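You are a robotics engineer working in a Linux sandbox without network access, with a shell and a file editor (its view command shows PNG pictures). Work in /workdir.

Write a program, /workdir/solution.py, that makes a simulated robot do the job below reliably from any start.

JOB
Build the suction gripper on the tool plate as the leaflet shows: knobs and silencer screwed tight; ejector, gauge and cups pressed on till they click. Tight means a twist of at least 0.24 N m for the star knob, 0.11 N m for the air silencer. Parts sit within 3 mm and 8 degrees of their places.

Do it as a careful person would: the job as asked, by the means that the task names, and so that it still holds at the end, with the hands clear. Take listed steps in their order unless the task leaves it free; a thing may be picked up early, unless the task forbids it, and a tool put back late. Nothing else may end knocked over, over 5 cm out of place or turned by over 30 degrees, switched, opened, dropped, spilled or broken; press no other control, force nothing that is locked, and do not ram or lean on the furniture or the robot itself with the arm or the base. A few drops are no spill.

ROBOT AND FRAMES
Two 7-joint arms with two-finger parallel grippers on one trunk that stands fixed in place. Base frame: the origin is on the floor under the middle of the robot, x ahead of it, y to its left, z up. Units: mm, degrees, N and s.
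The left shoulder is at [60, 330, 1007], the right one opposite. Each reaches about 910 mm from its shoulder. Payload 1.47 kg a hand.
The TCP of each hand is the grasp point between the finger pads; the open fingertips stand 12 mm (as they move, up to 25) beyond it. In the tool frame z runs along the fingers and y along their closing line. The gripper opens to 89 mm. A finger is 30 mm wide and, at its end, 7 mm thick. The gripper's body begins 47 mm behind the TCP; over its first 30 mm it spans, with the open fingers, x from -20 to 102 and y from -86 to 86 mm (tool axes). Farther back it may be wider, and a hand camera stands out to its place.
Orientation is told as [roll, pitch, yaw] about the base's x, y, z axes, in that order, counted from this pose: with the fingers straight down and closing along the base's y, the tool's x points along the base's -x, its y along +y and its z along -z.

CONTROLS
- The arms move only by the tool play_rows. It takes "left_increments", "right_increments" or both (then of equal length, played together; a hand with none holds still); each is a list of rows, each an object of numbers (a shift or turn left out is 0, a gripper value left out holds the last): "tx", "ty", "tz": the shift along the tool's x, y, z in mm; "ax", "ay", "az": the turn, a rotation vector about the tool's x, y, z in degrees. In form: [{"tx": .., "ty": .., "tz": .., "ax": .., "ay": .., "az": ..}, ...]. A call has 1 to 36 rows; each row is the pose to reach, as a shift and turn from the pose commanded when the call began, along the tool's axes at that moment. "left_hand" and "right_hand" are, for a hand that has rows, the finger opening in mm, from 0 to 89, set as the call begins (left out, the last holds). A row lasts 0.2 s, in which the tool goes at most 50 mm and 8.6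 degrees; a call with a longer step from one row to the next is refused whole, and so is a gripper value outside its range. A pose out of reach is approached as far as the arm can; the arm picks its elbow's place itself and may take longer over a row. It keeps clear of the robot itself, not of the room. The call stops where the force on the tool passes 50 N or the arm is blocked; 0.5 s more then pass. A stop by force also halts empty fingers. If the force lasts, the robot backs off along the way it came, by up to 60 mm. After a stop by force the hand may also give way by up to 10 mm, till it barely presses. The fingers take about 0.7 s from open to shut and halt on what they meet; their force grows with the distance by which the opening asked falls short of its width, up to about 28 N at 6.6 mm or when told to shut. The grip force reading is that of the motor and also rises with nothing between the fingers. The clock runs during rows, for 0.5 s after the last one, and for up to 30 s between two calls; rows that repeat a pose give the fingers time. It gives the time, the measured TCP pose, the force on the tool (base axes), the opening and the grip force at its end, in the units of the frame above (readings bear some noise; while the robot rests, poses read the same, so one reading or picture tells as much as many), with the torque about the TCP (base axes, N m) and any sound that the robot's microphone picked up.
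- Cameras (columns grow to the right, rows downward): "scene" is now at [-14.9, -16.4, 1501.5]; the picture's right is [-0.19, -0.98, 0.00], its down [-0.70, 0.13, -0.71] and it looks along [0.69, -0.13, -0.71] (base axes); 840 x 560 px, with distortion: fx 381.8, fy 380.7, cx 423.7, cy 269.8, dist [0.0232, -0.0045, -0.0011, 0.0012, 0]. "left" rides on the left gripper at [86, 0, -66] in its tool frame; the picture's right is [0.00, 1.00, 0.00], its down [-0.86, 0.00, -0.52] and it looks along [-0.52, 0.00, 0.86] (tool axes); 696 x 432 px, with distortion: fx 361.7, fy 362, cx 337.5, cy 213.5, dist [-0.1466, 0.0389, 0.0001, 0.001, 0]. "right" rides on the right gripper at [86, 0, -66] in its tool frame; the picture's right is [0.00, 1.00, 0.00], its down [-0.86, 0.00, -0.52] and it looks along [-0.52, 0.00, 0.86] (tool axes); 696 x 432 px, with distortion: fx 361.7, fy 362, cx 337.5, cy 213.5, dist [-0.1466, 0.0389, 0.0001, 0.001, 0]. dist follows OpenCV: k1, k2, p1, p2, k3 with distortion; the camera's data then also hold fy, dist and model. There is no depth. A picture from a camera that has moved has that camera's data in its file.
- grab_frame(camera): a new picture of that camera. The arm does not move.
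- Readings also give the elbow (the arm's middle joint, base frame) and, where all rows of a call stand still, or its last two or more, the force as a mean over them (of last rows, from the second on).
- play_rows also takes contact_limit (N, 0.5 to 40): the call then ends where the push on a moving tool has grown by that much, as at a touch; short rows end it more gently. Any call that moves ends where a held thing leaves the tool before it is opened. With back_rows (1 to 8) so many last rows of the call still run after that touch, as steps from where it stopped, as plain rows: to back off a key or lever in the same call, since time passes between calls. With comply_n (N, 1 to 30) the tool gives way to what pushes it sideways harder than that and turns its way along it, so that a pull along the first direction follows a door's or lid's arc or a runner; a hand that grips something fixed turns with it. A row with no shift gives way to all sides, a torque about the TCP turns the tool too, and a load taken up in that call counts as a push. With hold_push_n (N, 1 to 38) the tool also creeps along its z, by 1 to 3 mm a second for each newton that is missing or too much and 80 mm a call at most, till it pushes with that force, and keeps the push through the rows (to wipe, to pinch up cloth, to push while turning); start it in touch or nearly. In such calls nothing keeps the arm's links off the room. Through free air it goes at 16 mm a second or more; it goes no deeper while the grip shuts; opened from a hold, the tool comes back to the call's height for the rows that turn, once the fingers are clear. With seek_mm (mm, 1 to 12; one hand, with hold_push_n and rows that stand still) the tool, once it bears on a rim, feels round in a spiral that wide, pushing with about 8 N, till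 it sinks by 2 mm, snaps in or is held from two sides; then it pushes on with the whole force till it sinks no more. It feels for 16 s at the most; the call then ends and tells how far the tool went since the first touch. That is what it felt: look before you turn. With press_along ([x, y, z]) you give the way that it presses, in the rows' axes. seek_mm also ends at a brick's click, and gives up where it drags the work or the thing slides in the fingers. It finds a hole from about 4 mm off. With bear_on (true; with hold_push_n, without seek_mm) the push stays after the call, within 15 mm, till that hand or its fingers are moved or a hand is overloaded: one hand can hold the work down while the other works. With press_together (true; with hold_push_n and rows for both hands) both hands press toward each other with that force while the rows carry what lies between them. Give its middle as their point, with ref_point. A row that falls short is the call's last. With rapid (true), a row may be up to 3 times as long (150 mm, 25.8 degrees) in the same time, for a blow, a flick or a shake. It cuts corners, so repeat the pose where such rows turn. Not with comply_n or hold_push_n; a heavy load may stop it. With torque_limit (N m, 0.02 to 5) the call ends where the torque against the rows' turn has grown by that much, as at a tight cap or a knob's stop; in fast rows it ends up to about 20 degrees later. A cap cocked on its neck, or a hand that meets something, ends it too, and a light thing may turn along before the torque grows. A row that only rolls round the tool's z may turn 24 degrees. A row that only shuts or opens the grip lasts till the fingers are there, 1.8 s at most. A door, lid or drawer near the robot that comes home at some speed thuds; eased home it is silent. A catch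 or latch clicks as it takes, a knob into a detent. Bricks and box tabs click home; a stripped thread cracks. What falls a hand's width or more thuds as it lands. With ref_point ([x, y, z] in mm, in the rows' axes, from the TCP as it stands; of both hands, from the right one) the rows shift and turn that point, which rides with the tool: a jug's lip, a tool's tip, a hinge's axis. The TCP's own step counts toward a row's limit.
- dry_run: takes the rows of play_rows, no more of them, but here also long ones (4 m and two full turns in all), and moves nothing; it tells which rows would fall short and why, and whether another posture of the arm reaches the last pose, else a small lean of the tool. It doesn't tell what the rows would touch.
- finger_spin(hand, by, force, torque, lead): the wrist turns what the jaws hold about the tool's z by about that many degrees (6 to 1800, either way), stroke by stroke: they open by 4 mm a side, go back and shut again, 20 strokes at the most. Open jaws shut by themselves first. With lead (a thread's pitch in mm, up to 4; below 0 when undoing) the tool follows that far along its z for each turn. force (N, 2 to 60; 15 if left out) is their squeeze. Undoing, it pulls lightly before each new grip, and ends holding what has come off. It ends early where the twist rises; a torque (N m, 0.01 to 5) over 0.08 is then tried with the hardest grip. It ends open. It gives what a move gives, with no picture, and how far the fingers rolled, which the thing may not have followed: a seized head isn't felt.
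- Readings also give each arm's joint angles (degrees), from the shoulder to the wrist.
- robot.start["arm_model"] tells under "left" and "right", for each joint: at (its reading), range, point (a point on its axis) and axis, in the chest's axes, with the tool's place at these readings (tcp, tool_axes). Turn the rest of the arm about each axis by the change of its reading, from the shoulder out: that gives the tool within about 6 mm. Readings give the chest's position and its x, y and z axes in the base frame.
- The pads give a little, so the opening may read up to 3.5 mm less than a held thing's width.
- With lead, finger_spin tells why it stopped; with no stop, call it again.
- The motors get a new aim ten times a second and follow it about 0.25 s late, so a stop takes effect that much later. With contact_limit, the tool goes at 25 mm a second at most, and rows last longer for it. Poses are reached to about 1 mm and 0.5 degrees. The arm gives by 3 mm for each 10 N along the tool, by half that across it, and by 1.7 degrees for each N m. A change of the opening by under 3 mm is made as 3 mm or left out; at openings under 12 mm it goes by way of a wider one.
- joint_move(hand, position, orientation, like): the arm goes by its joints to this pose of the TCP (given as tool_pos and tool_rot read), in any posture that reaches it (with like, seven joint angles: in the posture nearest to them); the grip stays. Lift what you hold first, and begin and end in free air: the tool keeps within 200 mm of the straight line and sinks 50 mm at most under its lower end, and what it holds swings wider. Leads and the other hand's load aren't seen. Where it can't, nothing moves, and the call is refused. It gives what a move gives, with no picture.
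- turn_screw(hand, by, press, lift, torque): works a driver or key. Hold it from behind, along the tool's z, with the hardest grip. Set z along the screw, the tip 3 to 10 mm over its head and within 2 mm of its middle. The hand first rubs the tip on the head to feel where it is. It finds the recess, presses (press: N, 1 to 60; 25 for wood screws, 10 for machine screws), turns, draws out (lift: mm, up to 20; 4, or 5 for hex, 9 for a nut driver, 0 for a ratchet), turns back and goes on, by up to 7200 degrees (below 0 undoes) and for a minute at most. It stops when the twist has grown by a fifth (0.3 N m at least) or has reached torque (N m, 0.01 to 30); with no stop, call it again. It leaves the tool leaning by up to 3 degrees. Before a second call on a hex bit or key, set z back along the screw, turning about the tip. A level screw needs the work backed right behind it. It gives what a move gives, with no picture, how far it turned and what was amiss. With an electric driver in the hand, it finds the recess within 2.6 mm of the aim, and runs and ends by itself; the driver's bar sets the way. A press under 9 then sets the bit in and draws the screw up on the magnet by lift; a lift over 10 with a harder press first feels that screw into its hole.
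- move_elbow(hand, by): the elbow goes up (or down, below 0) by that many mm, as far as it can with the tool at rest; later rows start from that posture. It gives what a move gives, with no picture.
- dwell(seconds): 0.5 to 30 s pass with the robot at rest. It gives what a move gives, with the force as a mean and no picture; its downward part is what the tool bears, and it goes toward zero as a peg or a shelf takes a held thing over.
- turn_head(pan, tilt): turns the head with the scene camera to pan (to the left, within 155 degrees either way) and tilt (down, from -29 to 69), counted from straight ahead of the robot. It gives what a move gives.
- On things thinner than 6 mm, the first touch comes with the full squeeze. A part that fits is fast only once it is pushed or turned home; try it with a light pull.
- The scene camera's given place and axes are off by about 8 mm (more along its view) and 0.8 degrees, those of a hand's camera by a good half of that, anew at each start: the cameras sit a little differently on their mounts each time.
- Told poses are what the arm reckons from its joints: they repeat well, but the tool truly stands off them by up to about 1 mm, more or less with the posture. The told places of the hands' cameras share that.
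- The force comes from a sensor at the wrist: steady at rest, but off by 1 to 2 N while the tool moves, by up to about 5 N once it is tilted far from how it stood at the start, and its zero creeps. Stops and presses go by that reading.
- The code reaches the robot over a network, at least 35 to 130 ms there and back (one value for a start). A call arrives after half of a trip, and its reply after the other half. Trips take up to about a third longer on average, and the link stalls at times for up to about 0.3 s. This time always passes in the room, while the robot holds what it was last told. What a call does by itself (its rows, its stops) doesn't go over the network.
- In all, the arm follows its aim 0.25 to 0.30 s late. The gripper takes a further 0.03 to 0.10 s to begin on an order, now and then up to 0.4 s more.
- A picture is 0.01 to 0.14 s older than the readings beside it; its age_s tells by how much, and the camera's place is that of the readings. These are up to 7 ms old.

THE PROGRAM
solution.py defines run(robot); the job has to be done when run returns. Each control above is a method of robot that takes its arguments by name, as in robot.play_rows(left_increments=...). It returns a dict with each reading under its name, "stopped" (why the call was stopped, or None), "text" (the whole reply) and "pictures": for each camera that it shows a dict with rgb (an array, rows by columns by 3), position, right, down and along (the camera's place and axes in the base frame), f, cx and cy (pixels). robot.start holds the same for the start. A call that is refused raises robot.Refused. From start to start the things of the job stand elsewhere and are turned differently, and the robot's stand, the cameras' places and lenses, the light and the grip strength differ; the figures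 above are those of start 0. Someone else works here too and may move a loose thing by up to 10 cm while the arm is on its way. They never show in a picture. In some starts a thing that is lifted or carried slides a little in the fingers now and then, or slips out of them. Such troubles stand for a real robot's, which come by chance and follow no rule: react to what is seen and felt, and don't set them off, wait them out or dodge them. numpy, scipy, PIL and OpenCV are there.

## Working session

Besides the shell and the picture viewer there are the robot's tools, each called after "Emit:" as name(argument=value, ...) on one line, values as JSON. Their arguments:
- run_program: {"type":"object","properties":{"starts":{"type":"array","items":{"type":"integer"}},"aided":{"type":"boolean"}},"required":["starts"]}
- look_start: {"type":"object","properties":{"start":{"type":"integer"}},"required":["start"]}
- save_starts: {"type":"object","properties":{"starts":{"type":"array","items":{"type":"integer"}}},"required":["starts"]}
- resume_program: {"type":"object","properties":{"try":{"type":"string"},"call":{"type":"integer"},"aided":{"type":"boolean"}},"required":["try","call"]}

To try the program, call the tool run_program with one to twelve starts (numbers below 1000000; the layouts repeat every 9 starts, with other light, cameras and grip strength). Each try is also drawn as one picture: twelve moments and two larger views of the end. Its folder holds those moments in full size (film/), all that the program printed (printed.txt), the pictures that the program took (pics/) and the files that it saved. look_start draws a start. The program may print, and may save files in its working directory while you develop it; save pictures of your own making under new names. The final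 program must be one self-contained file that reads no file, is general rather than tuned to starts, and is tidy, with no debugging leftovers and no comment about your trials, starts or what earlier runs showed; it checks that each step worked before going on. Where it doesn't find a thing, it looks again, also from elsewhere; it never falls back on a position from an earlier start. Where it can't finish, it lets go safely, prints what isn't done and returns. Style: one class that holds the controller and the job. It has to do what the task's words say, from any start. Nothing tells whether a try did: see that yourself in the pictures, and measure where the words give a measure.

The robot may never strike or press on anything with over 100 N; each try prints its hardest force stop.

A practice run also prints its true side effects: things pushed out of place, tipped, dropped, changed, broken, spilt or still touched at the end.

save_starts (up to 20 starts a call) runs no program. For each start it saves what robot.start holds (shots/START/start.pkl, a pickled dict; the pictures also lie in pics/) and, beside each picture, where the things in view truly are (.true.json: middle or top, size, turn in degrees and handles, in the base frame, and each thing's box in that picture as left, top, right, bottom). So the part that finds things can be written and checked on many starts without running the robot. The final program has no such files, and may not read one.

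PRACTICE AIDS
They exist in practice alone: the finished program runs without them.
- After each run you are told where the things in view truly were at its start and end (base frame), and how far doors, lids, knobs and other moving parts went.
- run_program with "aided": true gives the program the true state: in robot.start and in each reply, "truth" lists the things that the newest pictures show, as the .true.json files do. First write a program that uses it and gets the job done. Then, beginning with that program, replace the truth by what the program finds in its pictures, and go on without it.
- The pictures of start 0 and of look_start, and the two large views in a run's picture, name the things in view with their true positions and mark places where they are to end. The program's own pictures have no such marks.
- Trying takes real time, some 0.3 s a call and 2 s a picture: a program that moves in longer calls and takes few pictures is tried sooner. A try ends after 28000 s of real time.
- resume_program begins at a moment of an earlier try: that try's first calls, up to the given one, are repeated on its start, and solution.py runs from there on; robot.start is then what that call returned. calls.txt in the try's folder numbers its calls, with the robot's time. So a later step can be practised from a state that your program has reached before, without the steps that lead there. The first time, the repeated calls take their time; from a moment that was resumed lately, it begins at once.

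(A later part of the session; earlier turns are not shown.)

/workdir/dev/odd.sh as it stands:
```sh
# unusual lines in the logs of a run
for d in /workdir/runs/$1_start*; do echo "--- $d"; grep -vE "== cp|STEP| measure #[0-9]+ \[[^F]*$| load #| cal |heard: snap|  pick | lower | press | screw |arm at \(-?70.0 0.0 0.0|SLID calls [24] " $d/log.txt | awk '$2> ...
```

Emit:
run_program(starts=[107,108,109,110,111,112,113,114,115,116,117,118])

```text
start 107: the program ran to its end; ended at 1630 s after 947 calls; force stops 0; side effects: none; picture: runs/048_start107/film.png
truly, at the start (base frame, mm): cup arm middle [686.0, 136.0, 778.0], turned 16.0 degrees; guide bush middle [543.0, -136.0, 748.0], turned 80.0 degrees; coil spring middle [643.0, -145.0, 753.0], turned 80.0 degrees; guide bush middle [558.0, -273.0, 748.0], turned 108.0 degrees; coil spring middle [522.0, -223.0, 753.0], turned 57.0 degrees; cup arm middle [701.0, 243.0, 778.0], turned 2.0 degrees; guide bush middle [520.0, -269.0, 748.0], turned 82.0 degrees; coil spring middle [648.0, -326.0, 753.0], turned 86.0 degrees; guide bush middle [686.0, -364.0, 748.0], turned 101.0 degrees; coil spring middle [564.0, -337.0, 753.0], turned 75.0 degrees; star knob middle [525.0, 259.0, 751.0], turned 69.0 degrees; suction cup middle [744.0, -144.0, 760.0], turned 82.0 degrees; suction cup middle [584.0, -196.0, 760.0], turned 78.0 degrees; star knob middle [580.0, 396.0, 751.0], turned 84.0 degrees; suction cup middle [690.0, -251.0, 760.0], turned 108.0 degrees; suction cup middle [785.0, -309.0, 760.0], turned 56.0 degrees
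truly, at the end (base frame, mm): cup arm middle [780.0, -20.0, 823.0], turned -90.0 degrees; guide bush middle [779.0, 77.0, 814.0], turned 89.0 degrees; coil spring middle [640.0, -116.0, 835.0], turned 32.0 degrees; guide bush middle [781.0, -117.0, 814.0], turned 99.0 degrees; coil spring middle [640.0, 78.0, 835.0], turned 67.0 degrees; cup arm middle [640.0, -20.0, 823.0], turned -90.0 degrees; guide bush middle [640.0, 77.0, 814.0], turned 103.0 degrees; coil spring middle [780.0, 78.0, 835.0], turned 106.0 degrees; guide bush middle [641.0, -117.0, 814.0], turned 141.0 degrees; coil spring middle [781.0, -116.0, 835.0], turned 95.0 degrees; star knob middle [640.0, -20.0, 812.0], turned 46.0 degrees; suction cup middle [640.0, 77.0, 868.0], turned 101.0 degrees; suction cup middle [640.0, -117.0, 868.0], turned 88.0 degrees; star knob middle [780.0, -20.0, 812.0], turned 53.0 degrees; suction cup middle [781.0, -117.0, 868.0], turned 119.0 degrees; suction cup middle [779.0, 77.0, 868.0], turned 86.0 degrees
The suction gripper is built.

start 108: the program ran to its end; ended at 1611 s after 943 calls; force stops 0; side effects: none; picture: runs/048_start108/film.png
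truly, at the start (base frame, mm): cup arm middle [673.0, 124.0, 778.0], turned 30.0 degrees; guide bush middle [611.0, -167.0, 748.0], turned 86.0 degrees; coil spring middle [611.0, -103.0, 753.0], turned 106.0 degrees; guide bush middle [550.0, -178.0, 748.0], turned 103.0 degrees; coil spring middle [530.0, -226.0, 753.0], turned 95.0 degrees; cup arm middle [750.0, 246.0, 778.0], turned -3.0 degrees; guide bush middle [530.0, -300.0, 748.0], turned 67.0 degrees; coil spring middle [656.0, -265.0, 753.0], turned 64.0 degrees; guide bush middle [550.0, -356.0, 748.0], turned 119.0 degrees; coil spring middle [749.0, -297.0, 753.0], turned 80.0 degrees; star knob middle [532.0, 306.0, 751.0], turned 61.0 degrees; suction cup middle [739.0, -249.0, 760.0], turned 88.0 degrees; suction cup middle [587.0, -254.0, 760.0], turned 85.0 degrees; star knob middle [544.0, 389.0, 751.0], turned 120.0 degrees; suction cup middle [700.0, -155.0, 760.0], turned 114.0 degrees; suction cup middle [719.0, -365.0, 760.0], turned 117.0 degrees
truly, at the end (base frame, mm): cup arm middle [780.0, -19.0, 823.0], turned -90.0 degrees; guide bush middle [641.0, -117.0, 814.0], turned 57.0 degrees; coil spring middle [640.0, 78.0, 835.0], turned 106.0 degrees; guide bush middle [641.0, 77.0, 814.0], turned 142.0 degrees; coil spring middle [780.0, 78.0, 835.0], turned 126.0 degrees; cup arm middle [640.0, -20.0, 823.0], turned -90.0 degrees; guide bush middle [780.0, -116.0, 814.0], turned 88.0 degrees; coil spring middle [780.0, -116.0, 835.0], turned 74.0 degrees; guide bush middle [780.0, 77.0, 814.0], turned 149.0 degrees; coil spring middle [641.0, -117.0, 835.0], turned 7.0 degrees; star knob middle [640.0, -20.0, 812.0], turned 46.0 degrees; suction cup middle [640.0, 77.0, 868.0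], turned 109.0 degrees; suction cup middle [780.0, 78.0, 868.0], turned 106.0 degrees; star knob middle [780.0, -20.0, 812.0], turned 78.0 degrees; suction cup middle [640.0, -117.0, 868.0], turned 64.0 degrees; suction cup middle [780.0, -116.0, 868.0], turned 137.0 degrees
The suction gripper is built.

start 109: the program ran to its end; ended at 1519 s after 897 calls; force stops 0; side effects: none; picture: runs/048_start109/film.png
truly, at the start (base frame, mm): cup arm middle [674.0, 128.0, 778.0], turned -29.0 degrees; guide bush middle [638.0, -148.0, 748.0], turned 60.0 degrees; coil spring middle [638.0, -204.0, 753.0], turned 57.0 degrees; guide bush middle [525.0, -154.0, 748.0], turned 55.0 degrees; coil spring middle [629.0, -289.0, 753.0], turned 124.0 degrees; cup arm middle [791.0, 247.0, 778.0], turned -3.0 degrees; guide bush middle [555.0, -216.0, 748.0], turned 66.0 degrees; coil spring middle [582.0, -286.0, 753.0], turned 59.0 degrees; guide bush middle [673.0, -405.0, 748.0], turned 111.0 degrees; coil spring middle [649.0, -334.0, 753.0], turned 53.0 degrees; star knob middle [578.0, 243.0, 751.0], turned 89.0 degrees; suction cup middle [717.0, -162.0, 760.0], turned 63.0 degrees; suction cup middle [735.0, -250.0, 760.0], turned 101.0 degrees; star knob middle [568.0, 319.0, 751.0], turned 109.0 degrees; suction cup middle [800.0, -220.0, 760.0], turned 90.0 degrees; suction cup middle [734.0, -355.0, 760.0], turned 100.0 degrees
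truly, at the end (base frame, mm): cup arm middle [780.0, -20.0, 823.0], turned -90.0 degrees; guide bush middle [641.0, -117.0, 814.0], turned 0.0 degrees; coil spring middle [780.0, 78.0, 835.0], turned 67.0 degrees; guide bush middle [780.0, 77.0, 814.0], turned 65.0 degrees; coil spring middle [780.0, -116.0, 835.0], turned 144.0 degrees; cup arm middle [640.0, -20.0, 823.0], turned -90.0 degrees; guide bush middle [780.0, -117.0, 814.0], turned 77.0 degrees; coil spring middle [641.0, -117.0, 835.0], turned 79.0 degrees; guide bush middle [640.0, 77.0, 814.0], turned 151.0 degrees; coil spring middle [640.0, 78.0, 835.0], turned 73.0 degrees; star knob middle [780.0, -20.0, 812.0], turned 78.0 degrees; suction cup middle [640.0, -117.0, 868.0], turned 23.0 degrees; suction cup middle [640.0, 77.0, 868.0], turned 132.0 degrees; star knob middle [640.0, -20.0, 812.0], turned 72.0 degrees; suction cup middle [780.0, 77.0, 868.0], turned 109.0 degrees; suction cup middle [780.0, -117.0, 868.0], turned 120.0 degrees
The suction gripper is built.

start 110: the program ran to its end; ended at 1670 s after 956 calls; force stops 0; side effects: none; picture: runs/048_start110/film.png
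truly, at the start (base frame, mm): cup arm middle [671.0, 155.0, 778.0], turned 14.0 degrees; guide bush middle [527.0, -222.0, 748.0], turned 58.0 degrees; coil spring middle [693.0, -228.0, 753.0], turned 82.0 degrees; guide bush middle [694.0, -170.0, 748.0], turned 74.0 degrees; coil spring middle [623.0, -261.0, 753.0], turned 111.0 degrees; cup arm middle [666.0, 237.0, 778.0], turned 2.0 degrees; guide bush middle [571.0, -281.0, 748.0], turned 111.0 degrees; coil spring middle [522.0, -305.0, 753.0], turned 69.0 degrees; guide bush middle [578.0, -389.0, 748.0], turned 58.0 degrees; coil spring middle [752.0, -376.0, 753.0], turned 102.0 degrees; star knob middle [626.0, 320.0, 751.0], turned 74.0 degrees; suction cup middle [591.0, -127.0, 760.0], turned 127.0 degrees; suction cup middle [730.0, -291.0, 760.0], turned 100.0 degrees; star knob middle [542.0, 355.0, 751.0], turned 79.0 degrees; suction cup middle [780.0, -210.0, 760.0], turned 112.0 degrees; suction cup middle [824.0, -326.0, 760.0], turned 72.0 degrees
truly, at the end (base frame, mm): cup arm middle [780.0, -20.0, 823.0], turned -90.0 degrees; guide bush middle [780.0, 77.0, 814.0], turned 78.0 degrees; coil spring middle [780.0, 77.0, 835.0], turned 103.0 degrees; guide bush middle [640.0, -117.0, 814.0], turned 34.0 degrees; coil spring middle [780.0, -117.0, 835.0], turned 111.0 degrees; cup arm middle [640.0, -20.0, 823.0], turned -90.0 degrees; guide bush middle [640.0, 77.0, 814.0], turned 141.0 degrees; coil spring middle [640.0, 77.0, 835.0], turned 99.0 degrees; guide bush middle [780.0, -117.0, 814.0], turned 79.0 degrees; coil spring middle [639.0, -117.0, 835.0], turned 123.0 degrees; star knob middle [640.0, -20.0, 812.0], turned 47.0 degrees; suction cup middle [640.0, 77.0, 868.0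], turned 157.0 degrees; suction cup middle [780.0, -117.0, 868.0], turned 120.0 degrees; star knob middle [780.0, -20.0, 812.0], turned 51.0 degrees; suction cup middle [640.0, -117.0, 868.0], turned 73.0 degrees; suction cup middle [780.0, 77.0, 868.0], turned 103.0 degrees
The suction gripper is built.

start 111: the program ran to its end; ended at 1685 s after 1012 calls; force stops 0; side effects: none; picture: runs/048_start111/film.png
truly, at the start (base frame, mm): cup arm middle [702.0, 125.0, 778.0], turned 12.0 degrees; guide bush middle [534.0, -189.0, 748.0], turned 98.0 degrees; coil spring middle [676.0, -185.0, 753.0], turned 75.0 degrees; guide bush middle [588.0, -189.0, 748.0], turned 64.0 degrees; coil spring middle [532.0, -236.0, 753.0], turned 113.0 degrees; cup arm middle [736.0, 248.0, 778.0], turned 9.0 degrees; guide bush middle [513.0, -282.0, 748.0], turned 71.0 degrees; coil spring middle [564.0, -301.0, 753.0], turned 117.0 degrees; guide bush middle [678.0, -453.0, 748.0], turned 68.0 degrees; coil spring middle [519.0, -382.0, 753.0], turned 54.0 degrees; star knob middle [544.0, 235.0, 751.0], turned 56.0 degrees; suction cup middle [735.0, -236.0, 760.0], turned 92.0 degrees; suction cup middle [704.0, -335.0, 760.0], turned 87.0 degrees; star knob middle [564.0, 421.0, 751.0], turned 114.0 degrees; suction cup middle [738.0, -155.0, 760.0], turned 64.0 degrees; suction cup middle [787.0, -345.0, 760.0], turned 97.0 degrees
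truly, at the end (base frame, mm): cup arm middle [780.0, -20.0, 823.0], turned -90.0 degrees; guide bush middle [640.0, -117.0, 814.0], turned 109.0 degrees; coil spring middle [641.0, -117.0, 835.0], turned 55.0 degrees; guide bush middle [640.0, 77.0, 814.0], turned 95.0 degrees; coil spring middle [779.0, 76.0, 835.0], turned 133.0 degrees; cup arm middle [640.0, -20.0, 823.0], turned -90.0 degrees; guide bush middle [780.0, -117.0, 814.0], turned 81.0 degrees; coil spring middle [780.0, -117.0, 835.0], turned 137.0 degrees; guide bush middle [780.0, 77.0, 814.0], turned 107.0 degrees; coil spring middle [640.0, 76.0, 835.0], turned 95.0 degrees; star knob middle [640.0, -20.0, 812.0], turned 47.0 degrees; suction cup middle [640.0, -117.0, 868.0], turned 102.0 degrees; suction cup middle [780.0, 77.0, 868.0], turned 117.0 degrees; star knob middle [780.0, -20.0, 812.0], turned 77.0 degrees; suction cup middle [640.0, 77.0, 868.0], turned 123.0 degrees; suction cup middle [780.0, -117.0, 868.0], turned 121.0 degrees
Trouble: a part slipped out of the fingers.
The suction gripper is built.

start 112: the program ran to its end; ended at 1560 s after 943 calls; force stops 0; side effects: none; picture: runs/048_start112/film.png
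truly, at the start (base frame, mm): cup arm middle [732.0, 144.0, 778.0], turned -4.0 degrees; guide bush middle [625.0, -95.0, 748.0], turned 120.0 degrees; coil spring middle [621.0, -211.0, 753.0], turned 121.0 degrees; guide bush middle [593.0, -146.0, 748.0], turned 100.0 degrees; coil spring middle [555.0, -143.0, 753.0], turned 67.0 degrees; cup arm middle [828.0, 246.0, 778.0], turned 5.0 degrees; guide bush middle [512.0, -328.0, 748.0], turned 95.0 degrees; coil spring middle [648.0, -318.0, 753.0], turned 74.0 degrees; guide bush middle [597.0, -285.0, 748.0], turned 106.0 degrees; coil spring middle [599.0, -352.0, 753.0], turned 65.0 degrees; star knob middle [594.0, 269.0, 751.0], turned 121.0 degrees; suction cup middle [698.0, -154.0, 760.0], turned 94.0 degrees; suction cup middle [697.0, -255.0, 760.0], turned 80.0 degrees; star knob middle [521.0, 332.0, 751.0], turned 87.0 degrees; suction cup middle [786.0, -200.0, 760.0], turned 91.0 degrees; suction cup middle [740.0, -358.0, 760.0], turned 77.0 degrees
truly, at the end (base frame, mm): cup arm middle [780.0, -19.0, 823.0], turned -90.0 degrees; guide bush middle [780.0, -117.0, 814.0], turned 99.0 degrees; coil spring middle [780.0, -117.0, 835.0], turned 131.0 degrees; guide bush middle [641.0, -117.0, 814.0], turned 120.0 degrees; coil spring middle [641.0, -117.0, 835.0], turned 77.0 degrees; cup arm middle [640.0, -20.0, 823.0], turned -90.0 degrees; guide bush middle [781.0, 77.0, 814.0], turned 124.0 degrees; coil spring middle [781.0, 77.0, 835.0], turned 105.0 degrees; guide bush middle [640.0, 77.0, 814.0], turned 175.0 degrees; coil spring middle [640.0, 77.0, 835.0], turned 85.0 degrees; star knob middle [780.0, -20.0, 812.0], turned 103.0 degrees; suction cup middle [781.0, 78.0, 868.0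], turned 94.0 degrees; suction cup middle [639.0, 77.0, 868.0], turned 110.0 degrees; star knob middle [640.0, -20.0, 812.0], turned 46.0 degrees; suction cup middle [641.0, -117.0, 868.0], turned 52.0 degrees; suction cup middle [780.0, -116.0, 868.0], turned 97.0 degrees
The suction gripper is built.

start 113: the program ran to its end; ended at 1551 s after 910 calls; force stops 0; side effects: none; picture: runs/048_start113/film.png
truly, at the start (base frame, mm): cup arm middle [674.0, 141.0, 778.0], turned 17.0 degrees; guide bush middle [585.0, -191.0, 748.0], turned 103.0 degrees; coil spring middle [563.0, -114.0, 753.0], turned 82.0 degrees; guide bush middle [573.0, -273.0, 748.0], turned 56.0 degrees; coil spring middle [743.0, -263.0, 753.0], turned 54.0 degrees; cup arm middle [681.0, 245.0, 778.0], turned -4.0 degrees; guide bush middle [530.0, -284.0, 748.0], turned 58.0 degrees; coil spring middle [629.0, -267.0, 753.0], turned 100.0 degrees; guide bush middle [571.0, -378.0, 748.0], turned 96.0 degrees; coil spring middle [631.0, -429.0, 753.0], turned 93.0 degrees; star knob middle [544.0, 335.0, 751.0], turned 95.0 degrees; suction cup middle [712.0, -161.0, 760.0], turned 108.0 degrees; suction cup middle [690.0, -347.0, 760.0], turned 93.0 degrees; star knob middle [576.0, 396.0, 751.0], turned 74.0 degrees; suction cup middle [817.0, -121.0, 760.0], turned 107.0 degrees; suction cup middle [765.0, -359.0, 760.0], turned 61.0 degrees
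truly, at the end (base frame, mm): cup arm middle [780.0, -20.0, 823.0], turned -90.0 degrees; guide bush middle [640.0, -117.0, 814.0], turned 113.0 degrees; coil spring middle [781.0, -117.0, 835.0], turned 71.0 degrees; guide bush middle [780.0, 77.0, 814.0], turned 76.0 degrees; coil spring middle [641.0, -117.0, 835.0], turned 54.0 degrees; cup arm middle [640.0, -20.0, 823.0], turned -90.0 degrees; guide bush middle [640.0, 77.0, 814.0], turned 88.0 degrees; coil spring middle [640.0, 77.0, 835.0], turned 120.0 degrees; guide bush middle [781.0, -117.0, 814.0], turned 126.0 degrees; coil spring middle [779.0, 78.0, 835.0], turned 134.0 degrees; star knob middle [780.0, -20.0, 812.0], turned 80.0 degrees; suction cup middle [640.0, -117.0, 868.0], turned 69.0 degrees; suction cup middle [781.0, -117.0, 868.0], turned 113.0 degrees; star knob middle [640.0, -20.0, 812.0], turned 46.0 degrees; suction cup middle [779.0, 77.0, 868.0], turned 107.0 degrees; suction cup middle [640.0, 77.0, 868.0], turned 101.0 degrees
The suction gripper is built.

start 114: the program ran to its end; ended at 1707 s after 991 calls; force stops 0; side effects: none; picture: runs/048_start114/film.png
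truly, at the start (base frame, mm): cup arm middle [638.0, 132.0, 778.0], turned -10.0 degrees; guide bush middle [599.0, -76.0, 748.0], turned 63.0 degrees; coil spring middle [531.0, -65.0, 753.0], turned 50.0 degrees; guide bush middle [653.0, -142.0, 748.0], turned 79.0 degrees; coil spring middle [549.0, -166.0, 753.0], turned 88.0 degrees; cup arm middle [731.0, 219.0, 778.0], turned 1.0 degrees; guide bush middle [584.0, -204.0, 748.0], turned 116.0 degrees; coil spring middle [702.0, -203.0, 753.0], turned 84.0 degrees; guide bush middle [539.0, -372.0, 748.0], turned 72.0 degrees; coil spring middle [555.0, -278.0, 753.0], turned 118.0 degrees; star knob middle [533.0, 296.0, 751.0], turned 118.0 degrees; suction cup middle [715.0, -147.0, 760.0], turned 103.0 degrees; suction cup middle [701.0, -258.0, 760.0], turned 90.0 degrees; star knob middle [716.0, 285.0, 751.0], turned 77.0 degrees; suction cup middle [804.0, -239.0, 760.0], turned 107.0 degrees; suction cup middle [743.0, -343.0, 760.0], turned 70.0 degrees
truly, at the end (base frame, mm): cup arm middle [780.0, -19.0, 823.0], turned -90.0 degrees; guide bush middle [639.0, 77.0, 814.0], turned 104.0 degrees; coil spring middle [780.0, 78.0, 835.0], turned 50.0 degrees; guide bush middle [641.0, -117.0, 814.0], turned -1.0 degrees; coil spring middle [781.0, -116.0, 835.0], turned 83.0 degrees; cup arm middle [640.0, -20.0, 823.0], turned -90.0 degrees; guide bush middle [781.0, -116.0, 814.0], turned 96.0 degrees; coil spring middle [641.0, -117.0, 835.0], turned 114.0 degrees; guide bush middle [780.0, 78.0, 814.0], turned 102.0 degrees; coil spring middle [639.0, 77.0, 835.0], turned 137.0 degrees; star knob middle [640.0, -20.0, 812.0], turned 99.0 degrees; suction cup middle [780.0, 78.0, 868.0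], turned 123.0 degrees; suction cup middle [639.0, 77.0, 868.0], turned 120.0 degrees; star knob middle [780.0, -20.0, 812.0], turned 52.0 degrees; suction cup middle [780.0, -116.0, 868.0], turned 118.0 degrees; suction cup middle [641.0, -117.0, 868.0], turned 90.0 degrees
Trouble: the bush did not slide home.
The suction gripper is built.

start 115: the program ran to its end; ended at 1784 s after 1075 calls; force stops 0; side effects: none; picture: runs/048_start115/film.png
truly, at the start (base frame, mm): cup arm middle [719.0, 122.0, 778.0], turned 18.0 degrees; guide bush middle [638.0, -168.0, 748.0], turned 74.0 degrees; coil spring middle [725.0, -136.0, 753.0], turned 92.0 degrees; guide bush middle [570.0, -157.0, 748.0], turned 74.0 degrees; coil spring middle [602.0, -255.0, 753.0], turned 76.0 degrees; cup arm middle [696.0, 241.0, 778.0], turned 2.0 degrees; guide bush middle [525.0, -281.0, 748.0], turned 100.0 degrees; coil spring middle [575.0, -205.0, 753.0], turned 118.0 degrees; guide bush middle [561.0, -352.0, 748.0], turned 80.0 degrees; coil spring middle [568.0, -310.0, 753.0], turned 59.0 degrees; star knob middle [598.0, 329.0, 751.0], turned 74.0 degrees; suction cup middle [705.0, -203.0, 760.0], turned 91.0 degrees; suction cup middle [687.0, -273.0, 760.0], turned 80.0 degrees; star knob middle [584.0, 390.0, 751.0], turned 106.0 degrees; suction cup middle [773.0, -221.0, 760.0], turned 92.0 degrees; suction cup middle [701.0, -368.0, 760.0], turned 116.0 degrees
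truly, at the end (base frame, mm): cup arm middle [780.0, -20.0, 823.0], turned -90.0 degrees; guide bush middle [640.0, -116.0, 814.0], turned 44.0 degrees; coil spring middle [640.0, -116.0, 835.0], turned 51.0 degrees; guide bush middle [780.0, 77.0, 814.0], turned 94.0 degrees; coil spring middle [640.0, 78.0, 835.0], turned 105.0 degrees; cup arm middle [640.0, -19.0, 823.0], turned -90.0 degrees; guide bush middle [781.0, -117.0, 814.0], turned 113.0 degrees; coil spring middle [780.0, -117.0, 835.0], turned 117.0 degrees; guide bush middle [640.0, 77.0, 814.0], turned 110.0 degrees; coil spring middle [780.0, 78.0, 835.0], turned 88.0 degrees; star knob middle [640.0, -20.0, 812.0], turned 46.0 degrees; suction cup middle [640.0, 78.0, 868.0], turned 91.0 degrees; suction cup middle [780.0, -117.0, 868.0], turned 100.0 degrees; star knob middle [780.0, -20.0, 812.0], turned 79.0 degrees; suction cup middle [640.0, -116.0, 868.0], turned 77.0 degrees; suction cup middle [780.0, 77.0, 868.0], turned 146.0 degrees
Trouble: a part slipped out of the fingers.
Trouble: a part slipped out of the fingers.
The suction gripper is built.

start 116: the program ran to its end; ended at 1566 s after 933 calls; force stops 0; side effects: none; picture: runs/048_start116/film.png
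truly, at the start (base frame, mm): cup arm middle [686.0, 136.0, 778.0], turned 16.0 degrees; guide bush middle [543.0, -136.0, 748.0], turned 80.0 degrees; coil spring middle [643.0, -145.0, 753.0], turned 80.0 degrees; guide bush middle [558.0, -273.0, 748.0], turned 108.0 degrees; coil spring middle [522.0, -223.0, 753.0], turned 57.0 degrees; cup arm middle [701.0, 243.0, 778.0], turned 2.0 degrees; guide bush middle [520.0, -269.0, 748.0], turned 82.0 degrees; coil spring middle [648.0, -326.0, 753.0], turned 86.0 degrees; guide bush middle [686.0, -364.0, 748.0], turned 101.0 degrees; coil spring middle [564.0, -337.0, 753.0], turned 75.0 degrees; star knob middle [525.0, 259.0, 751.0], turned 69.0 degrees; suction cup middle [744.0, -144.0, 760.0], turned 82.0 degrees; suction cup middle [584.0, -196.0, 760.0], turned 78.0 degrees; star knob middle [580.0, 396.0, 751.0], turned 84.0 degrees; suction cup middle [690.0, -251.0, 760.0], turned 108.0 degrees; suction cup middle [785.0, -309.0, 760.0], turned 56.0 degrees
truly, at the end (base frame, mm): cup arm middle [780.0, -20.0, 823.0], turned -90.0 degrees; guide bush middle [779.0, 77.0, 814.0], turned 89.0 degrees; coil spring middle [640.0, -117.0, 835.0], turned 21.0 degrees; guide bush middle [640.0, 78.0, 814.0], turned 139.0 degrees; coil spring middle [640.0, 78.0, 835.0], turned 78.0 degrees; cup arm middle [640.0, -19.0, 823.0], turned -90.0 degrees; guide bush middle [640.0, -117.0, 814.0], turned 93.0 degrees; coil spring middle [779.0, 78.0, 835.0], turned 116.0 degrees; guide bush middle [780.0, -117.0, 814.0], turned 140.0 degrees; coil spring middle [781.0, -116.0, 835.0], turned 85.0 degrees; star knob middle [640.0, -20.0, 812.0], turned 47.0 degrees; suction cup middle [640.0, 78.0, 868.0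], turned 101.0 degrees; suction cup middle [640.0, -116.0, 868.0], turned 88.0 degrees; star knob middle [780.0, -20.0, 812.0], turned 56.0 degrees; suction cup middle [780.0, -117.0, 868.0], turned 119.0 degrees; suction cup middle [779.0, 77.0, 868.0], turned 86.0 degrees
The suction gripper is built.

start 117: the program ran to its end; ended at 1639 s after 935 calls; force stops 0; side effects: none; picture: runs/048_start117/film.png
truly, at the start (base frame, mm): cup arm middle [673.0, 124.0, 778.0], turned 30.0 degrees; guide bush middle [611.0, -167.0, 748.0], turned 86.0 degrees; coil spring middle [611.0, -103.0, 753.0], turned 106.0 degrees; guide bush middle [550.0, -179.0, 748.0], turned 103.0 degrees; coil spring middle [529.0, -226.0, 753.0], turned 95.0 degrees; cup arm middle [750.0, 245.0, 778.0], turned -3.0 degrees; guide bush middle [530.0, -301.0, 748.0], turned 67.0 degrees; coil spring middle [656.0, -265.0, 753.0], turned 64.0 degrees; guide bush middle [550.0, -356.0, 748.0], turned 119.0 degrees; coil spring middle [749.0, -297.0, 753.0], turned 79.0 degrees; star knob middle [532.0, 306.0, 751.0], turned 61.0 degrees; suction cup middle [739.0, -249.0, 760.0], turned 88.0 degrees; suction cup middle [587.0, -254.0, 760.0], turned 85.0 degrees; star knob middle [544.0, 388.0, 751.0], turned 120.0 degrees; suction cup middle [700.0, -155.0, 760.0], turned 113.0 degrees; suction cup middle [719.0, -365.0, 760.0], turned 117.0 degrees
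truly, at the end (base frame, mm): cup arm middle [780.0, -20.0, 823.0], turned -90.0 degrees; guide bush middle [641.0, -117.0, 814.0], turned 57.0 degrees; coil spring middle [641.0, 76.0, 835.0], turned 108.0 degrees; guide bush middle [641.0, 77.0, 814.0], turned 152.0 degrees; coil spring middle [780.0, 77.0, 835.0], turned 124.0 degrees; cup arm middle [640.0, -20.0, 823.0], turned -90.0 degrees; guide bush middle [780.0, -116.0, 814.0], turned 87.0 degrees; coil spring middle [781.0, -117.0, 835.0], turned 64.0 degrees; guide bush middle [781.0, 77.0, 814.0], turned 149.0 degrees; coil spring middle [641.0, -117.0, 835.0], turned 9.0 degrees; star knob middle [640.0, -20.0, 812.0], turned 47.0 degrees; suction cup middle [640.0, 77.0, 868.0], turned 119.0 degrees; suction cup middle [780.0, 77.0, 868.0], turned 105.0 degrees; star knob middle [780.0, -20.0, 812.0], turned 83.0 degrees; suction cup middle [640.0, -117.0, 868.0], turned 63.0 degrees; suction cup middle [780.0, -117.0, 868.0], turned 138.0 degrees
Trouble: a part slipped out of the fingers.
The suction gripper is built.

start 118: the program ran to its end; ended at 2326 s after 1611 calls; force stops 0; side effects: none; picture: runs/048_start118/film.png
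truly, at the start (base frame, mm): cup arm middle [674.0, 128.0, 778.0], turned -29.0 degrees; guide bush middle [638.0, -148.0, 748.0], turned 60.0 degrees; coil spring middle [638.0, -204.0, 753.0], turned 57.0 degrees; guide bush middle [525.0, -154.0, 748.0], turned 55.0 degrees; coil spring middle [629.0, -289.0, 753.0], turned 124.0 degrees; cup arm middle [791.0, 247.0, 778.0], turned -3.0 degrees; guide bush middle [555.0, -216.0, 748.0], turned 66.0 degrees; coil spring middle [582.0, -286.0, 753.0], turned 59.0 degrees; guide bush middle [673.0, -405.0, 748.0], turned 111.0 degrees; coil spring middle [649.0, -334.0, 753.0], turned 53.0 degrees; star knob middle [578.0, 243.0, 751.0], turned 89.0 degrees; suction cup middle [717.0, -162.0, 760.0], turned 63.0 degrees; suction cup middle [735.0, -250.0, 760.0], turned 101.0 degrees; star knob middle [568.0, 319.0, 751.0], turned 109.0 degrees; suction cup middle [800.0, -220.0, 760.0], turned 90.0 degrees; suction cup middle [734.0, -355.0, 760.0], turned 100.0 degrees
truly, at the end (base frame, mm): cup arm middle [780.0, -20.0, 823.0], turned -90.0 degrees; guide bush middle [640.0, -117.0, 814.0], turned 0.0 degrees; coil spring middle [779.0, 78.0, 835.0], turned 77.0 degrees; guide bush middle [780.0, 77.0, 814.0], turned 65.0 degrees; coil spring middle [781.0, -117.0, 835.0], turned 145.0 degrees; cup arm middle [640.0, -20.0, 823.0], turned -90.0 degrees; guide bush middle [781.0, -117.0, 814.0], turned 77.0 degrees; coil spring middle [641.0, -117.0, 835.0], turned 69.0 degrees; guide bush middle [641.0, 77.0, 814.0], turned 162.0 degrees; coil spring middle [641.0, 77.0, 835.0], turned 83.0 degrees; star knob middle [780.0, -20.0, 812.0], turned 78.0 degrees; suction cup middle [640.0, 77.0, 868.0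], turned 43.0 degrees; suction cup middle [781.0, -117.0, 868.0], turned 111.0 degrees; star knob middle [640.0, -20.0, 812.0], turned 72.0 degrees; suction cup middle [779.0, 77.0, 868.0], turned 109.0 degrees; suction cup middle [640.0, -117.0, 868.0], turned 169.0 degrees
The suction gripper is built.
```

```bash
cd /workdir; sh dev/odd.sh 048 | grep -vE "route: tried|SWING.*by run|FAILED hd|SWING.*by work|felt after|grasp True|set down|SHIFT cup|is built|MISPRED" | cut -c1-190 | head -150
```

```text
--- /workdir/runs/048_start107
  43    62   notice #15 1.7s +knob[525 259] missing {'knob': 1}
  46    66   notice #16 1.9s +knob[581 397] missing {}
  72   104   notice #19 0.3s +cup[ 540 -450] missing {}
 947  1630 END real 1531 cpu 51
--- /workdir/runs/048_start108
  41    57    SWING right [  66   37  -66   84 -128  -50  147] [ -2 -14   0 137   3  26  -5] [600.  -68.5 999.9] [ 560.1 -349.9 1009.8] None by travel
  47    63   notice #15 0.5s +cup[ 588 -256] +cup[ 701 -157] +bush[ 550 -357] +bush[ 552 -179] +bush[ 612 -168] +spring[ 531 -228] +spring[ 613 -104] missing {'ejector': 1, 'arm': 2, 'knob':
  50    66   notice #16 0.6s +bush[ 531 -302] missing {'ejector': 1, 'arm': 2, 'knob': 2, 'silencer': 1, 'gauge': 1}
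  55    72   notice #17 0.9s +gauge[810 389] +silencer[896 300] +arm[750 245] missing {'ejector': 1, 'arm': 1, 'knob': 2}
  58    76   notice #18 1.8s +knob[531 305] +knob[544 389] +arm[674 123] +ejector[711 352] missing {}
 943  1611 END real 1556 cpu 58
--- /workdir/runs/048_start109
 897  1519 END real 1450 cpu 48
--- /workdir/runs/048_start110
  41    61   notice #14 1.9s +gauge[677 430] +knob[542 355] +ejector[701 329] missing {}
 956  1670 END real 1611 cpu 42
--- /workdir/runs/048_start111
  35    50    SWING right [  62   33  -59   84 -135  -47  151] [ -2 -14   0 137   2  26  -4] [ 600.   -75.4 1000.4] [ 559.9 -349.6 1010.4] None by travel
  49    64   notice #14 1.4s +silencer[765 338] +gauge[861 345] +arm[703 125] +arm[737 249] missing {'ejector': 1, 'knob': 2}
  52    68   notice #15 1.6s +knob[545 235] missing {'ejector': 1, 'knob': 1}
  55    72   notice #16 1.9s +knob[566 422] +ejector[705 393] missing {}
  81   110   notice #19 0.2s +cup[ 541 -489] missing {}
  93   124   notice #21 1.1s -ejector[704 393] missing {'ejector': 1}
  94   126   PICK FAILED None 37.4
  97   131   notice #22 1.8s +ejector[751 424] missing {}
 100   137   SHIFT ejector (750.0 423.4 740.4 y-86 t0) left hd -86 tilt 0 room 32.1  #23
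 121   164   notice #25 1.1s +ejector[683 451] missing {}
 175   233    ! ['stopped in row 7 (left hand): the held thing left the tool; the commanded pose is now the measured one'] [684.4  81.1 844.9] by travel travel
Trouble: a part slipped out of the fingers.
 180   238   notice #33 3.1s +arm[695 103] missing {}
1012  1685 END real 1522 cpu 54
--- /workdir/runs/048_start112
  49    72   SHIFT bush (626.7 -94.3 739.6 y0 t0) right hd 60 tilt 45 room 3.3 slant #16
  71   107   notice #18 0.2s +bush[ 544 -469] missing {}
  95   138   notice #21 0.2s +cup[ 542 -230] missing {}
 943  1560 END real 1418 cpu 47
--- /workdir/runs/048_start113
  44    62   notice #16 1.6s +gauge[756 397] +silencer[869 243] +arm[675 139] +arm[681 244] missing {'ejector': 1, 'knob': 2}
  47    66   notice #17 1.7s +knob[544 335] +ejector[673 332] missing {'knob': 1}
  50    70   notice #18 1.9s +knob[577 396] missing {}
  75   109   notice #21 0.2s +cup[ 538 -490] missing {}
 910  1551 END real 1381 cpu 45
--- /workdir/runs/048_start114
  68    98   notice #18 0.1s +cup[ 542 -490] missing {}
 649  1257      SLID calls 12 rise 8.2
Trouble: the bush did not slide home.
 661  1274   notice #60 0.2s +bush[ 584 -204] missing {}
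 991  1707 END real 1583 cpu 51
--- /workdir/runs/048_start115
  44    65   notice #15 1.9s +knob[584 391] missing {}
 570  1094    grasp False gap 28.1
 571  1095   PICK FAILED None 28.1
 602  1143   notice #55 0.2s +bush[ 502 -344] -bush[ 523 -282] missing {}
 717  1299    ! ['stopped in row 6 (right hand): the held thing left the tool; the commanded pose is now the measured one'] [ 647.9 -217.4  803.6] by travel travel
Trouble: a part slipped out of the fingers.
 722  1304   notice #75 0.1s +spring[ 605 -250] missing {}
 854  1475    ! ['heard: thud, thud', 'stopped in row 9 (right hand): the held thing left the tool; the commanded pose is now the measured one'] [ 772.6 -142.5  923. ] by travel travel
Trouble: a part slipped out of the fingers.
 862  1486    grasp False gap 54.1
 862  1486    REGAIN False
 865  1488   notice #95 0.4s +cup[ 729 -117]t180 missing {}
 925  1562   notice #102 0.8s +cup[ 538 -210] missing {}
 951  1610   notice #105 0.8s +cup[ 539 -350]t180 missing {}
 986  1657   TIP cup (536.2 -348.4 778.8 y0 t180) right hd 0 tilt -15 room 142.8  #110
 991  1665    SWING right [-8 14  7 92 -2 89  1] [ -3 -14   1 137   3  26  -5] [ 540.  -351.5  999.3] [ 560.5 -350.3 1009.9] None by travel
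1011  1701   notice #112 0.8s +cup[ 535 -346]t87 missing {}
1014  1705   TIP cup (515.9 -345.2 761.1 y90 t87) right hd 0 tilt -24 room 138.5  #113
1019  1713    SWING right [ 20  26 -29  79   9 102  -7] [ -3 -14   1 137   3  26  -5] [ 547.6 -346.2  999.3] [ 560.2 -350.3 1010.3] None by travel
1038  1740   notice #115 0.8s +cup[ 537 -345] missing {}
1075  1784 END real 1628 cpu 67
--- /workdir/runs/048_start116
  46    63   notice #16 1.7s +knob[580 397] missing {}
  72   101   notice #19 0.2s +cup[ 541 -450] missing {}
 933  1566 END real 1436 cpu 48
--- /workdir/runs/048_start117
  43    61   notice #15 1.6s +knob[532 306] +knob[544 389] +arm[674 123] +ejector[711 353] missing {}
 842  1511    ! ['stopped in row 5 (right hand): the held thing left the tool; the commanded pose is now the measured one'] [ 720.2 -206.6  827.6] by travel travel
Trouble: a part slipped out of the fingers.
 847  1517   notice #93 0.3s +cup[ 727 -252]t62 missing {}
 850  1524   TIP cup (744.7 -248.0 749.6 y-80 t62) right hd 10 tilt 61 room 17.2  #94
 869  1553   notice #96 0.3s +cup[ 727 -251] missing {}
 935  1639 END real 1461 cpu 62
--- /workdir/runs/048_start118
  41    62   notice #14 1.6s +knob[567 319] +knob[576 242] missing {}
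1264  1840   notice #58 0.1s -cup[ 734 -355] missing {'cup': 1}
1300  1904   notice #65 0.8s +cup[ 801 -400]t62 missing {}
1557  2247   notice #100 1.0s +cup[ 541 -385]t62 missing {}
1560  2256   TIP cup (558.2 -386.6 750.2 y-96 t62) right hd -6 tilt 51 room 361.8  #101
1576  2279   notice #103 0.8s +cup[ 541 -384] missing {}
1611  2326 END real 2050 cpu 54
```

```bash
cd /workdir; awk '$1>=780' runs/048_start118/log.txt | grep -vE "route: tried" | cut -c1-170 | head -150; echo; awk '$1>=600 && $1<=700' runs/048_start114/log.txt | grep -vE "route: tried" | cut -c1-170
```

```text
 836  1267    screw 30 0.08 0.05 0.05 0.02 0.02 0.03 | 0.04 0.04 0.03 0.22 0.34 0.27 0.44 0.69 0.67 0.69
 838  1269 == cp 5 real 1098 cpu 25
 838  1269 STEP 5 silencer [  0. -25.  26.]
 841  1274   pick silencer (736.3 329.3 740.5 y0 t0) left hd 0 tilt 35 room 30.7  #41
 852  1286    load #43 [0.9 0.3 0. ] bias 0.0 sup 0.65/51 gap 24.8 
 855  1292    load #44 [ 0.1 -0.1  0. ] bias 0.0 sup 0.67/52 gap 24.8 
 855  1292    measure #44 [ 0.1 -0.8  0. ] 0.1  hd 9
 861  1303      lower [0.4 0.6 4.6] F [2.6 0.4 0.9] gap 24.8
1156  1688    screw 15 0.10 0.11 0.09 0.05 0.07 0.07 | 0.19 0.22 0.28 0.28 0.33 0.32 0.36 0.58 0.53 0.44
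1158  1692 == cp 6 real 1499 cpu 28
1158  1692 STEP 6 gauge [ 0. 29. 26.]
1161  1698   pick gauge (747.6 412.6 740.5 y-156 t0) left hd 10 tilt 35 room 405.9  #45
1172  1710    load #47 [0.2 0.2 0. ] bias 0.5 sup 0.96/81 gap 35.2 
1175  1716    load #48 [-0.  0.  0.] bias 0.5 sup 0.98/81 gap 35.2 
1175  1716    measure #48 [-0.1 -1.   0. ] 0.2  hd 31
1181  1724      lower [0.7 1.5 8.9] F [ 1.5  0.9 -1.2] gap 35.2
1189  1734    ! ['heard: snap'] [707.3   8.2 845.9] by push push
1199  1748    press 1/6.8 1/3.1 4/1.3 8/1.2 11/1.1 16/1.0 19/0.9 22/0.2 rise 0.3
1201  1751 == cp 7 real 1550 cpu 29
1201  1751 STEP 7 bush [70. 97. 21.]
1203  1757    MISPREDICTED [ 53 -24 -53 135 -34  31  22] [ 120   24 -126  134   40   34  -31]
1205  1761    MISPREDICTED [  4   7  20 154  13 -20 -10] [ 41   7 -21 154  -4 -21   6]
1206  1761   pick bush (524.8 -154.1 740.5 y0 t0) right hd 20 tilt 40 room 29.3  #49
1217  1773    load #51 [-0.1 -0.1  0. ] bias 0.0 sup 0.91/66 gap 18.8 
1220  1778    load #52 [ 0.1 -0.1  0. ] bias 0.0 sup 0.74/66 gap 18.8 
1220  1778    measure #52 [-0.6  0.6  0. ] 0.3  hd 30
1226  1790      lower [-0.  -0.4  0.1] F [-2.  -1.   4.1] gap 18.8
1228  1792 == cp 8 real 1582 cpu 31
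1228  1792 STEP 8 bush [ 70. -97.  21.]
1231  1797   pick bush (555.2 -216.0 740.5 y0 t0) right hd 10 tilt 40 room 31.0  #53
1242  1809    load #55 [0.8 0.1 0. ] bias 0.0 sup 0.92/65 gap 18.8 
1245  1814    load #56 [0.  0.1 0. ] bias 0.0 sup 0.88/66 gap 18.8 
1245  1814    measure #56 [0.4 0.3 0. ] 0.2  hd 20
1251  1825      lower [ 0.4 -0.2 -0.1] F [-1.8 -0.9  4.3] gap 18.8
1253  1828 == cp 9 real 1613 cpu 33
1253  1828 STEP 9 bush [-70.  97.  21.]
1257  1833   pick bush (672.4 -405.3 740.5 y0 t0) right hd -10 tilt 40 room 10.2  #57
1264  1840   notice #58 0.1s -cup[ 734 -355] missing {'cup': 1}
1268  1845    load #59 [-0.1 -0.1 -0. ] bias 0.0 sup 0.94/65 gap 18.8 
1271  1852    load #60 [0.1 0.  0. ] bias 0.0 sup 0.76/66 gap 18.8 
1271  1852    measure #60 [0.3 0.1 0. ] -0.0  hd 40
1278  1864      lower [ 0.4  0.2 -0.1] F [-1.3 -1.   3.4] gap 18.8
1280  1867 == cp 10 real 1641 cpu 35
1280  1867 STEP 10 bush [-70. -97.  21.]
1293  1889    MISPREDICTED [ 49 -20 -40 141 -41  26  40] [ 125   33 -117  140   49   30  -26]
1300  1904   notice #65 0.8s +cup[ 801 -400]t62 missing {}
1303  1910   pick bush (637.8 -147.3 740.5 y0 t0) right hd 80 tilt 45 room 8.0 slant #66
1314  1923    load #68 [0. 0. 0.] bias 0.0 sup 0.45/66 gap 18.8 
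1318  1928    load #69 [-0.2 -0.1  0. ] bias 0.0 sup 0.71/66 gap 18.8 
1318  1928    measure #69 [-0.2  0.3  0. ] 0.1  hd 20
1324  1939      lower [ 0.4  0.1 -0. ] F [-1.3 -1.1  3.7] gap 18.8
1326  1942 == cp 11 real 1696 cpu 40
1326  1942 STEP 11 spring [70. 97. 37.]
1329  1944   pick spring (638.3 -203.6 740.5 y0 t0) right hd 10 tilt 40 room 19.8  #70
1338  1954    load #72 [ 0.2 -0.2  0. ] bias 0.0 sup 0.84/31 gap 16.5 
1341  1960    load #73 [-0.  0. -0.] bias 0.0 sup 0.94/31 gap 16.5 
1341  1960    measure #73 [-0.7  0.4  0. ] 0.3  hd 30
1344  1967      lower [-0.1 -0.   0.1] F [ 0.3 -1.5  1.6] gap 16.5
1346  1970 == cp 12 real 1721 cpu 42
1346  1970 STEP 12 spring [ 70. -97.  37.]
1349  1975   pick spring (629.0 -289.1 740.5 y0 t0) right hd 0 tilt 40 room 12.2  #74
1360  1987    load #76 [ 0.4 -0.2  0. ] bias 0.0 sup 0.81/31 gap 16.8 
1363  1991    load #77 [-0.  0.  0.] bias 0.0 sup 1.00/31 gap 16.8 
1363  1991    measure #77 [0.  0.4 0. ] 0.3  hd 20
1369  2001      lower [ 0.8 -0.2 -0.1] F [ 0.1 -0.4  3.4] gap 16.8
1371  2004 == cp 13 real 1746 cpu 43
1371  2004 STEP 13 spring [-70.  97.  37.]
1374  2008   pick spring (648.5 -334.0 740.5 y0 t0) right hd 0 tilt 40 room 25.3  #78
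1385  2020    load #80 [ 0.6 -0.2 -0. ] bias 0.0 sup 0.81/31 gap 16.8 
1388  2026    load #81 [0.  0.1 0. ] bias 0.0 sup 0.90/31 gap 16.8 
1388  2026    measure #81 [0.  0.1 0. ] -0.1  hd 30
1394  2036      lower [ 0.8 -0.1 -0.2] F [-0.8 -0.9  3.5] gap 16.8
1396  2039 == cp 14 real 1775 cpu 44
1396  2039 STEP 14 spring [-70. -97.  37.]
1399  2043   pick spring (582.1 -285.3 740.5 y0 t0) right hd 0 tilt 40 room 78.3  #82
1410  2055    load #84 [ 0.2 -0.2  0. ] bias 0.0 sup 0.88/32 gap 16.8 
1413  2059    load #85 [0.  0.1 0. ] bias 0.0 sup 1.00/32 gap 16.8 
1413  2059    measure #85 [-0.1 -0.1  0. ] 0.0  hd 10
1419  2069      lower [ 0.5 -0.5  0.2] F [-0.9 -0.5  4. ] gap 16.8
1421  2072 == cp 15 real 1804 cpu 45
1421  2072 STEP 15 cup [70. 97. 63.]
1424  2076   pick cup (800.3 -219.5 740.5 y0 t0) right hd 10 tilt 40 room 13.9  #86
1433  2086    load #88 [0.1 0.1 0. ] bias 0.3 sup 1.00/83 gap 37.2 
1436  2091    load #89 [-0.  0.  0.] bias 0.3 sup 1.00/83 gap 37.2 
1436  2091    measure #89 [0. 0. 0.] 0.0 FAILED hd 30
1441  2098      lower [ 0.  -0.3 10. ] F [-0.4 -0.3  1.2] gap 37.2
1448  2107    ! ['heard: snap'] [775.7  75.2 889.7] by push push
1453  2113    press 4/9.9 8/9.9 10/9.9 13/9.9 15/9.8 18/9.8 11/-1.2 rise -1.2
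1455  2116 == cp 16 real 1857 cpu 47
1455  2116 STEP 16 cup [ 70. -97.  63.]
1458  2120   pick cup (735.2 -249.2 740.5 y0 t0) right hd 10 tilt 40 room 16.8  #90
1469  2133    load #92 [0.7 0.  0. ] bias 0.8 sup 1.00/85 gap 37.5 
1472  2136    load #93 [-0.6  0.2 -0. ] bias 0.8 sup 0.90/96 gap 43.5 
1472  2136    measure #93 [0.1 0.  0. ] 0.2  hd 20
1478  2145      lower [0.8 0.5 0.9] F [ 0.7 -0.5  4.3] gap 44.0
1483  2151    ! ['heard: snap'] [ 776.5 -118.3  889.5] by push push
1492  2162    press 8/0.8 12/0.8 15/0.8 18/0.6 20/-0.2 rise -0.2
1494  2165 == cp 17 real 1906 cpu 48
1494  2165 STEP 17 cup [-70.  97.  63.]
1497  2168   pick cup (717.2 -161.5 740.5 y0 t0) right hd 60 tilt 45 room 10.7  #94
1508  2181    load #96 [0.4 0.4 0. ] bias 0.9 sup 1.00/83 gap 37.5 
1511  2186    load #97 [-0.3 -0.4 -0. ] bias 0.9 sup 0.97/96 gap 44.0 
1511  2186    measure #97 [-0.3  0.   0. ] 0.3  hd 40
1517  2194      lower [0.8 0.  1.3] F [-1.5 -0.6  5.6] gap 44.0
1522  2200    ! ['heard: snap'] [634.2  72.7 889.1] by push push
1531  2211    press 8/1.4 12/1.2 15/1.1 18/1.2 21/-0.1 rise -0.2
1533  2214 == cp 18 real 1957 cpu 49
1533  2214 STEP 18 cup [-70. -97.  63.]
1536  2219   SHIFT cup (815.6 -409.1 750.2 y-124 t62) right hd -34 tilt 30 room 134.0  #98
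1546  2231    grasp True gap 37.5
1546  2231    set down (558.1 -389.8 750.2 y-90 t62)
1550  2240      felt after 22.0 of 32.0 F [-0.3 -0.4  0.9]
1551  2241      felt after 1.0 of 10.0 F [-0.9 -0.4  1.9]
1557  2247   notice #100 1.0s +cup[ 541 -385]t62 missing {}
1560  2256   TIP cup (558.2 -386.6 750.2 y-96 t62) right hd -6 tilt 51 room 361.8  #101
1567  2266    grasp True gap 36.8
1569  2271      felt after 1.7 of 20.0 F [-0.7 -0.4  0.7]
1570  2272      felt after 0.8 of 10.0 F [-0.7 -0.8  1.1]
1576  2279   notice #103 0.8s +cup[ 541 -384] missing {}
1579  2284   pick cup (541.3 -383.6 740.5 y0 t0) right hd -10 tilt 40 room 381.1  #104
1587  2293    load #106 [ 0.4 -0.5  0. ] bias 0.9 sup 0.77/84 gap 37.5 
1590  2298    load #107 [-0.7  0.   0. ] bias 0.9 sup 1.00/97 gap 44.0 
1590  2298    measure #107 [-0.1 -0.2  0. ] 0.1  hd 20
1596  2307      lower [0.5 0.3 1.2] F [-0.5 -0.8  6. ] gap 44.0
1600  2312    ! ['heard: snap'] [ 636.  -118.3  889.7] by push push
1607  2320    press 10/1.1 14/1.1 17/0.9 20/-0.2 rise -0.3
The suction gripper is built.
1611  2326 END real 2050 cpu 54

 603  1152    load #54 [-0.1  0.2  0. ] bias 0.0 sup 0.68/78 gap 18.4 
 606  1159    load #55 [-0.1 -0.   0. ] bias 0.0 sup 0.76/79 gap 18.4 
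 606  1159    measure #55 [0.1 0.2 0. ] -0.0  hd 30
 612  1170      lower [0.4 0.2 0. ] F [-1.8 -0.7  3.6] gap 18.4
 614  1172 == cp 8 real 1000 cpu 32
 614  1172 STEP 8 bush [ 70. -97.  21.]
 617  1177   pick bush (583.3 -203.3 740.1 y0 t0) right hd 30 tilt 40 room 11.3  #56
 628  1192    load #58 [0.  0.4 0. ] bias 0.0 sup 0.86/79 gap 18.8 
 631  1196    load #59 [-0. -0. -0.] bias 0.0 sup 0.45/80 gap 18.8 
 631  1196    measure #59 [0.5 0.1 0. ] 0.1  hd 20
 637  1207      lower [0.1 0.6 8.6] F [0.  0.4 0.7] gap 18.8
 649  1257      SLID calls 12 rise 8.2
 650  1258    set down (583.3 -203.4 740.1 y0 t0)
 654  1266      felt after 13.7 of 32.0 F [0.1 0.2 1.5]
 655  1267      felt after 0.9 of 10.0 F [-0.1  0.3  1.5]
 661  1274   notice #60 0.2s +bush[ 584 -204] missing {}
 664  1279   pick bush (584.0 -203.7 740.1 y0 t0) right hd 30 tilt 40 room 11.1  #61
 675  1290    load #63 [0.  0.2 0. ] bias 0.0 sup 0.86/78 gap 18.4 
 678  1294    load #64 [0.2 0.1 0. ] bias 0.0 sup 0.78/78 gap 18.4 
 678  1294    measure #64 [0.6 0.1 0. ] 0.1  hd 20
 684  1305      lower [0.4 0.3 0. ] F [-1.2  0.   3.4] gap 18.4
 686  1308 == cp 9 real 1148 cpu 37
 686  1308 STEP 9 bush [-70.  97.  21.]
 690  1313   pick bush (598.8 -76.0 740.1 y0 t0) right hd 0 tilt 45 room 10.2 slant #65
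```

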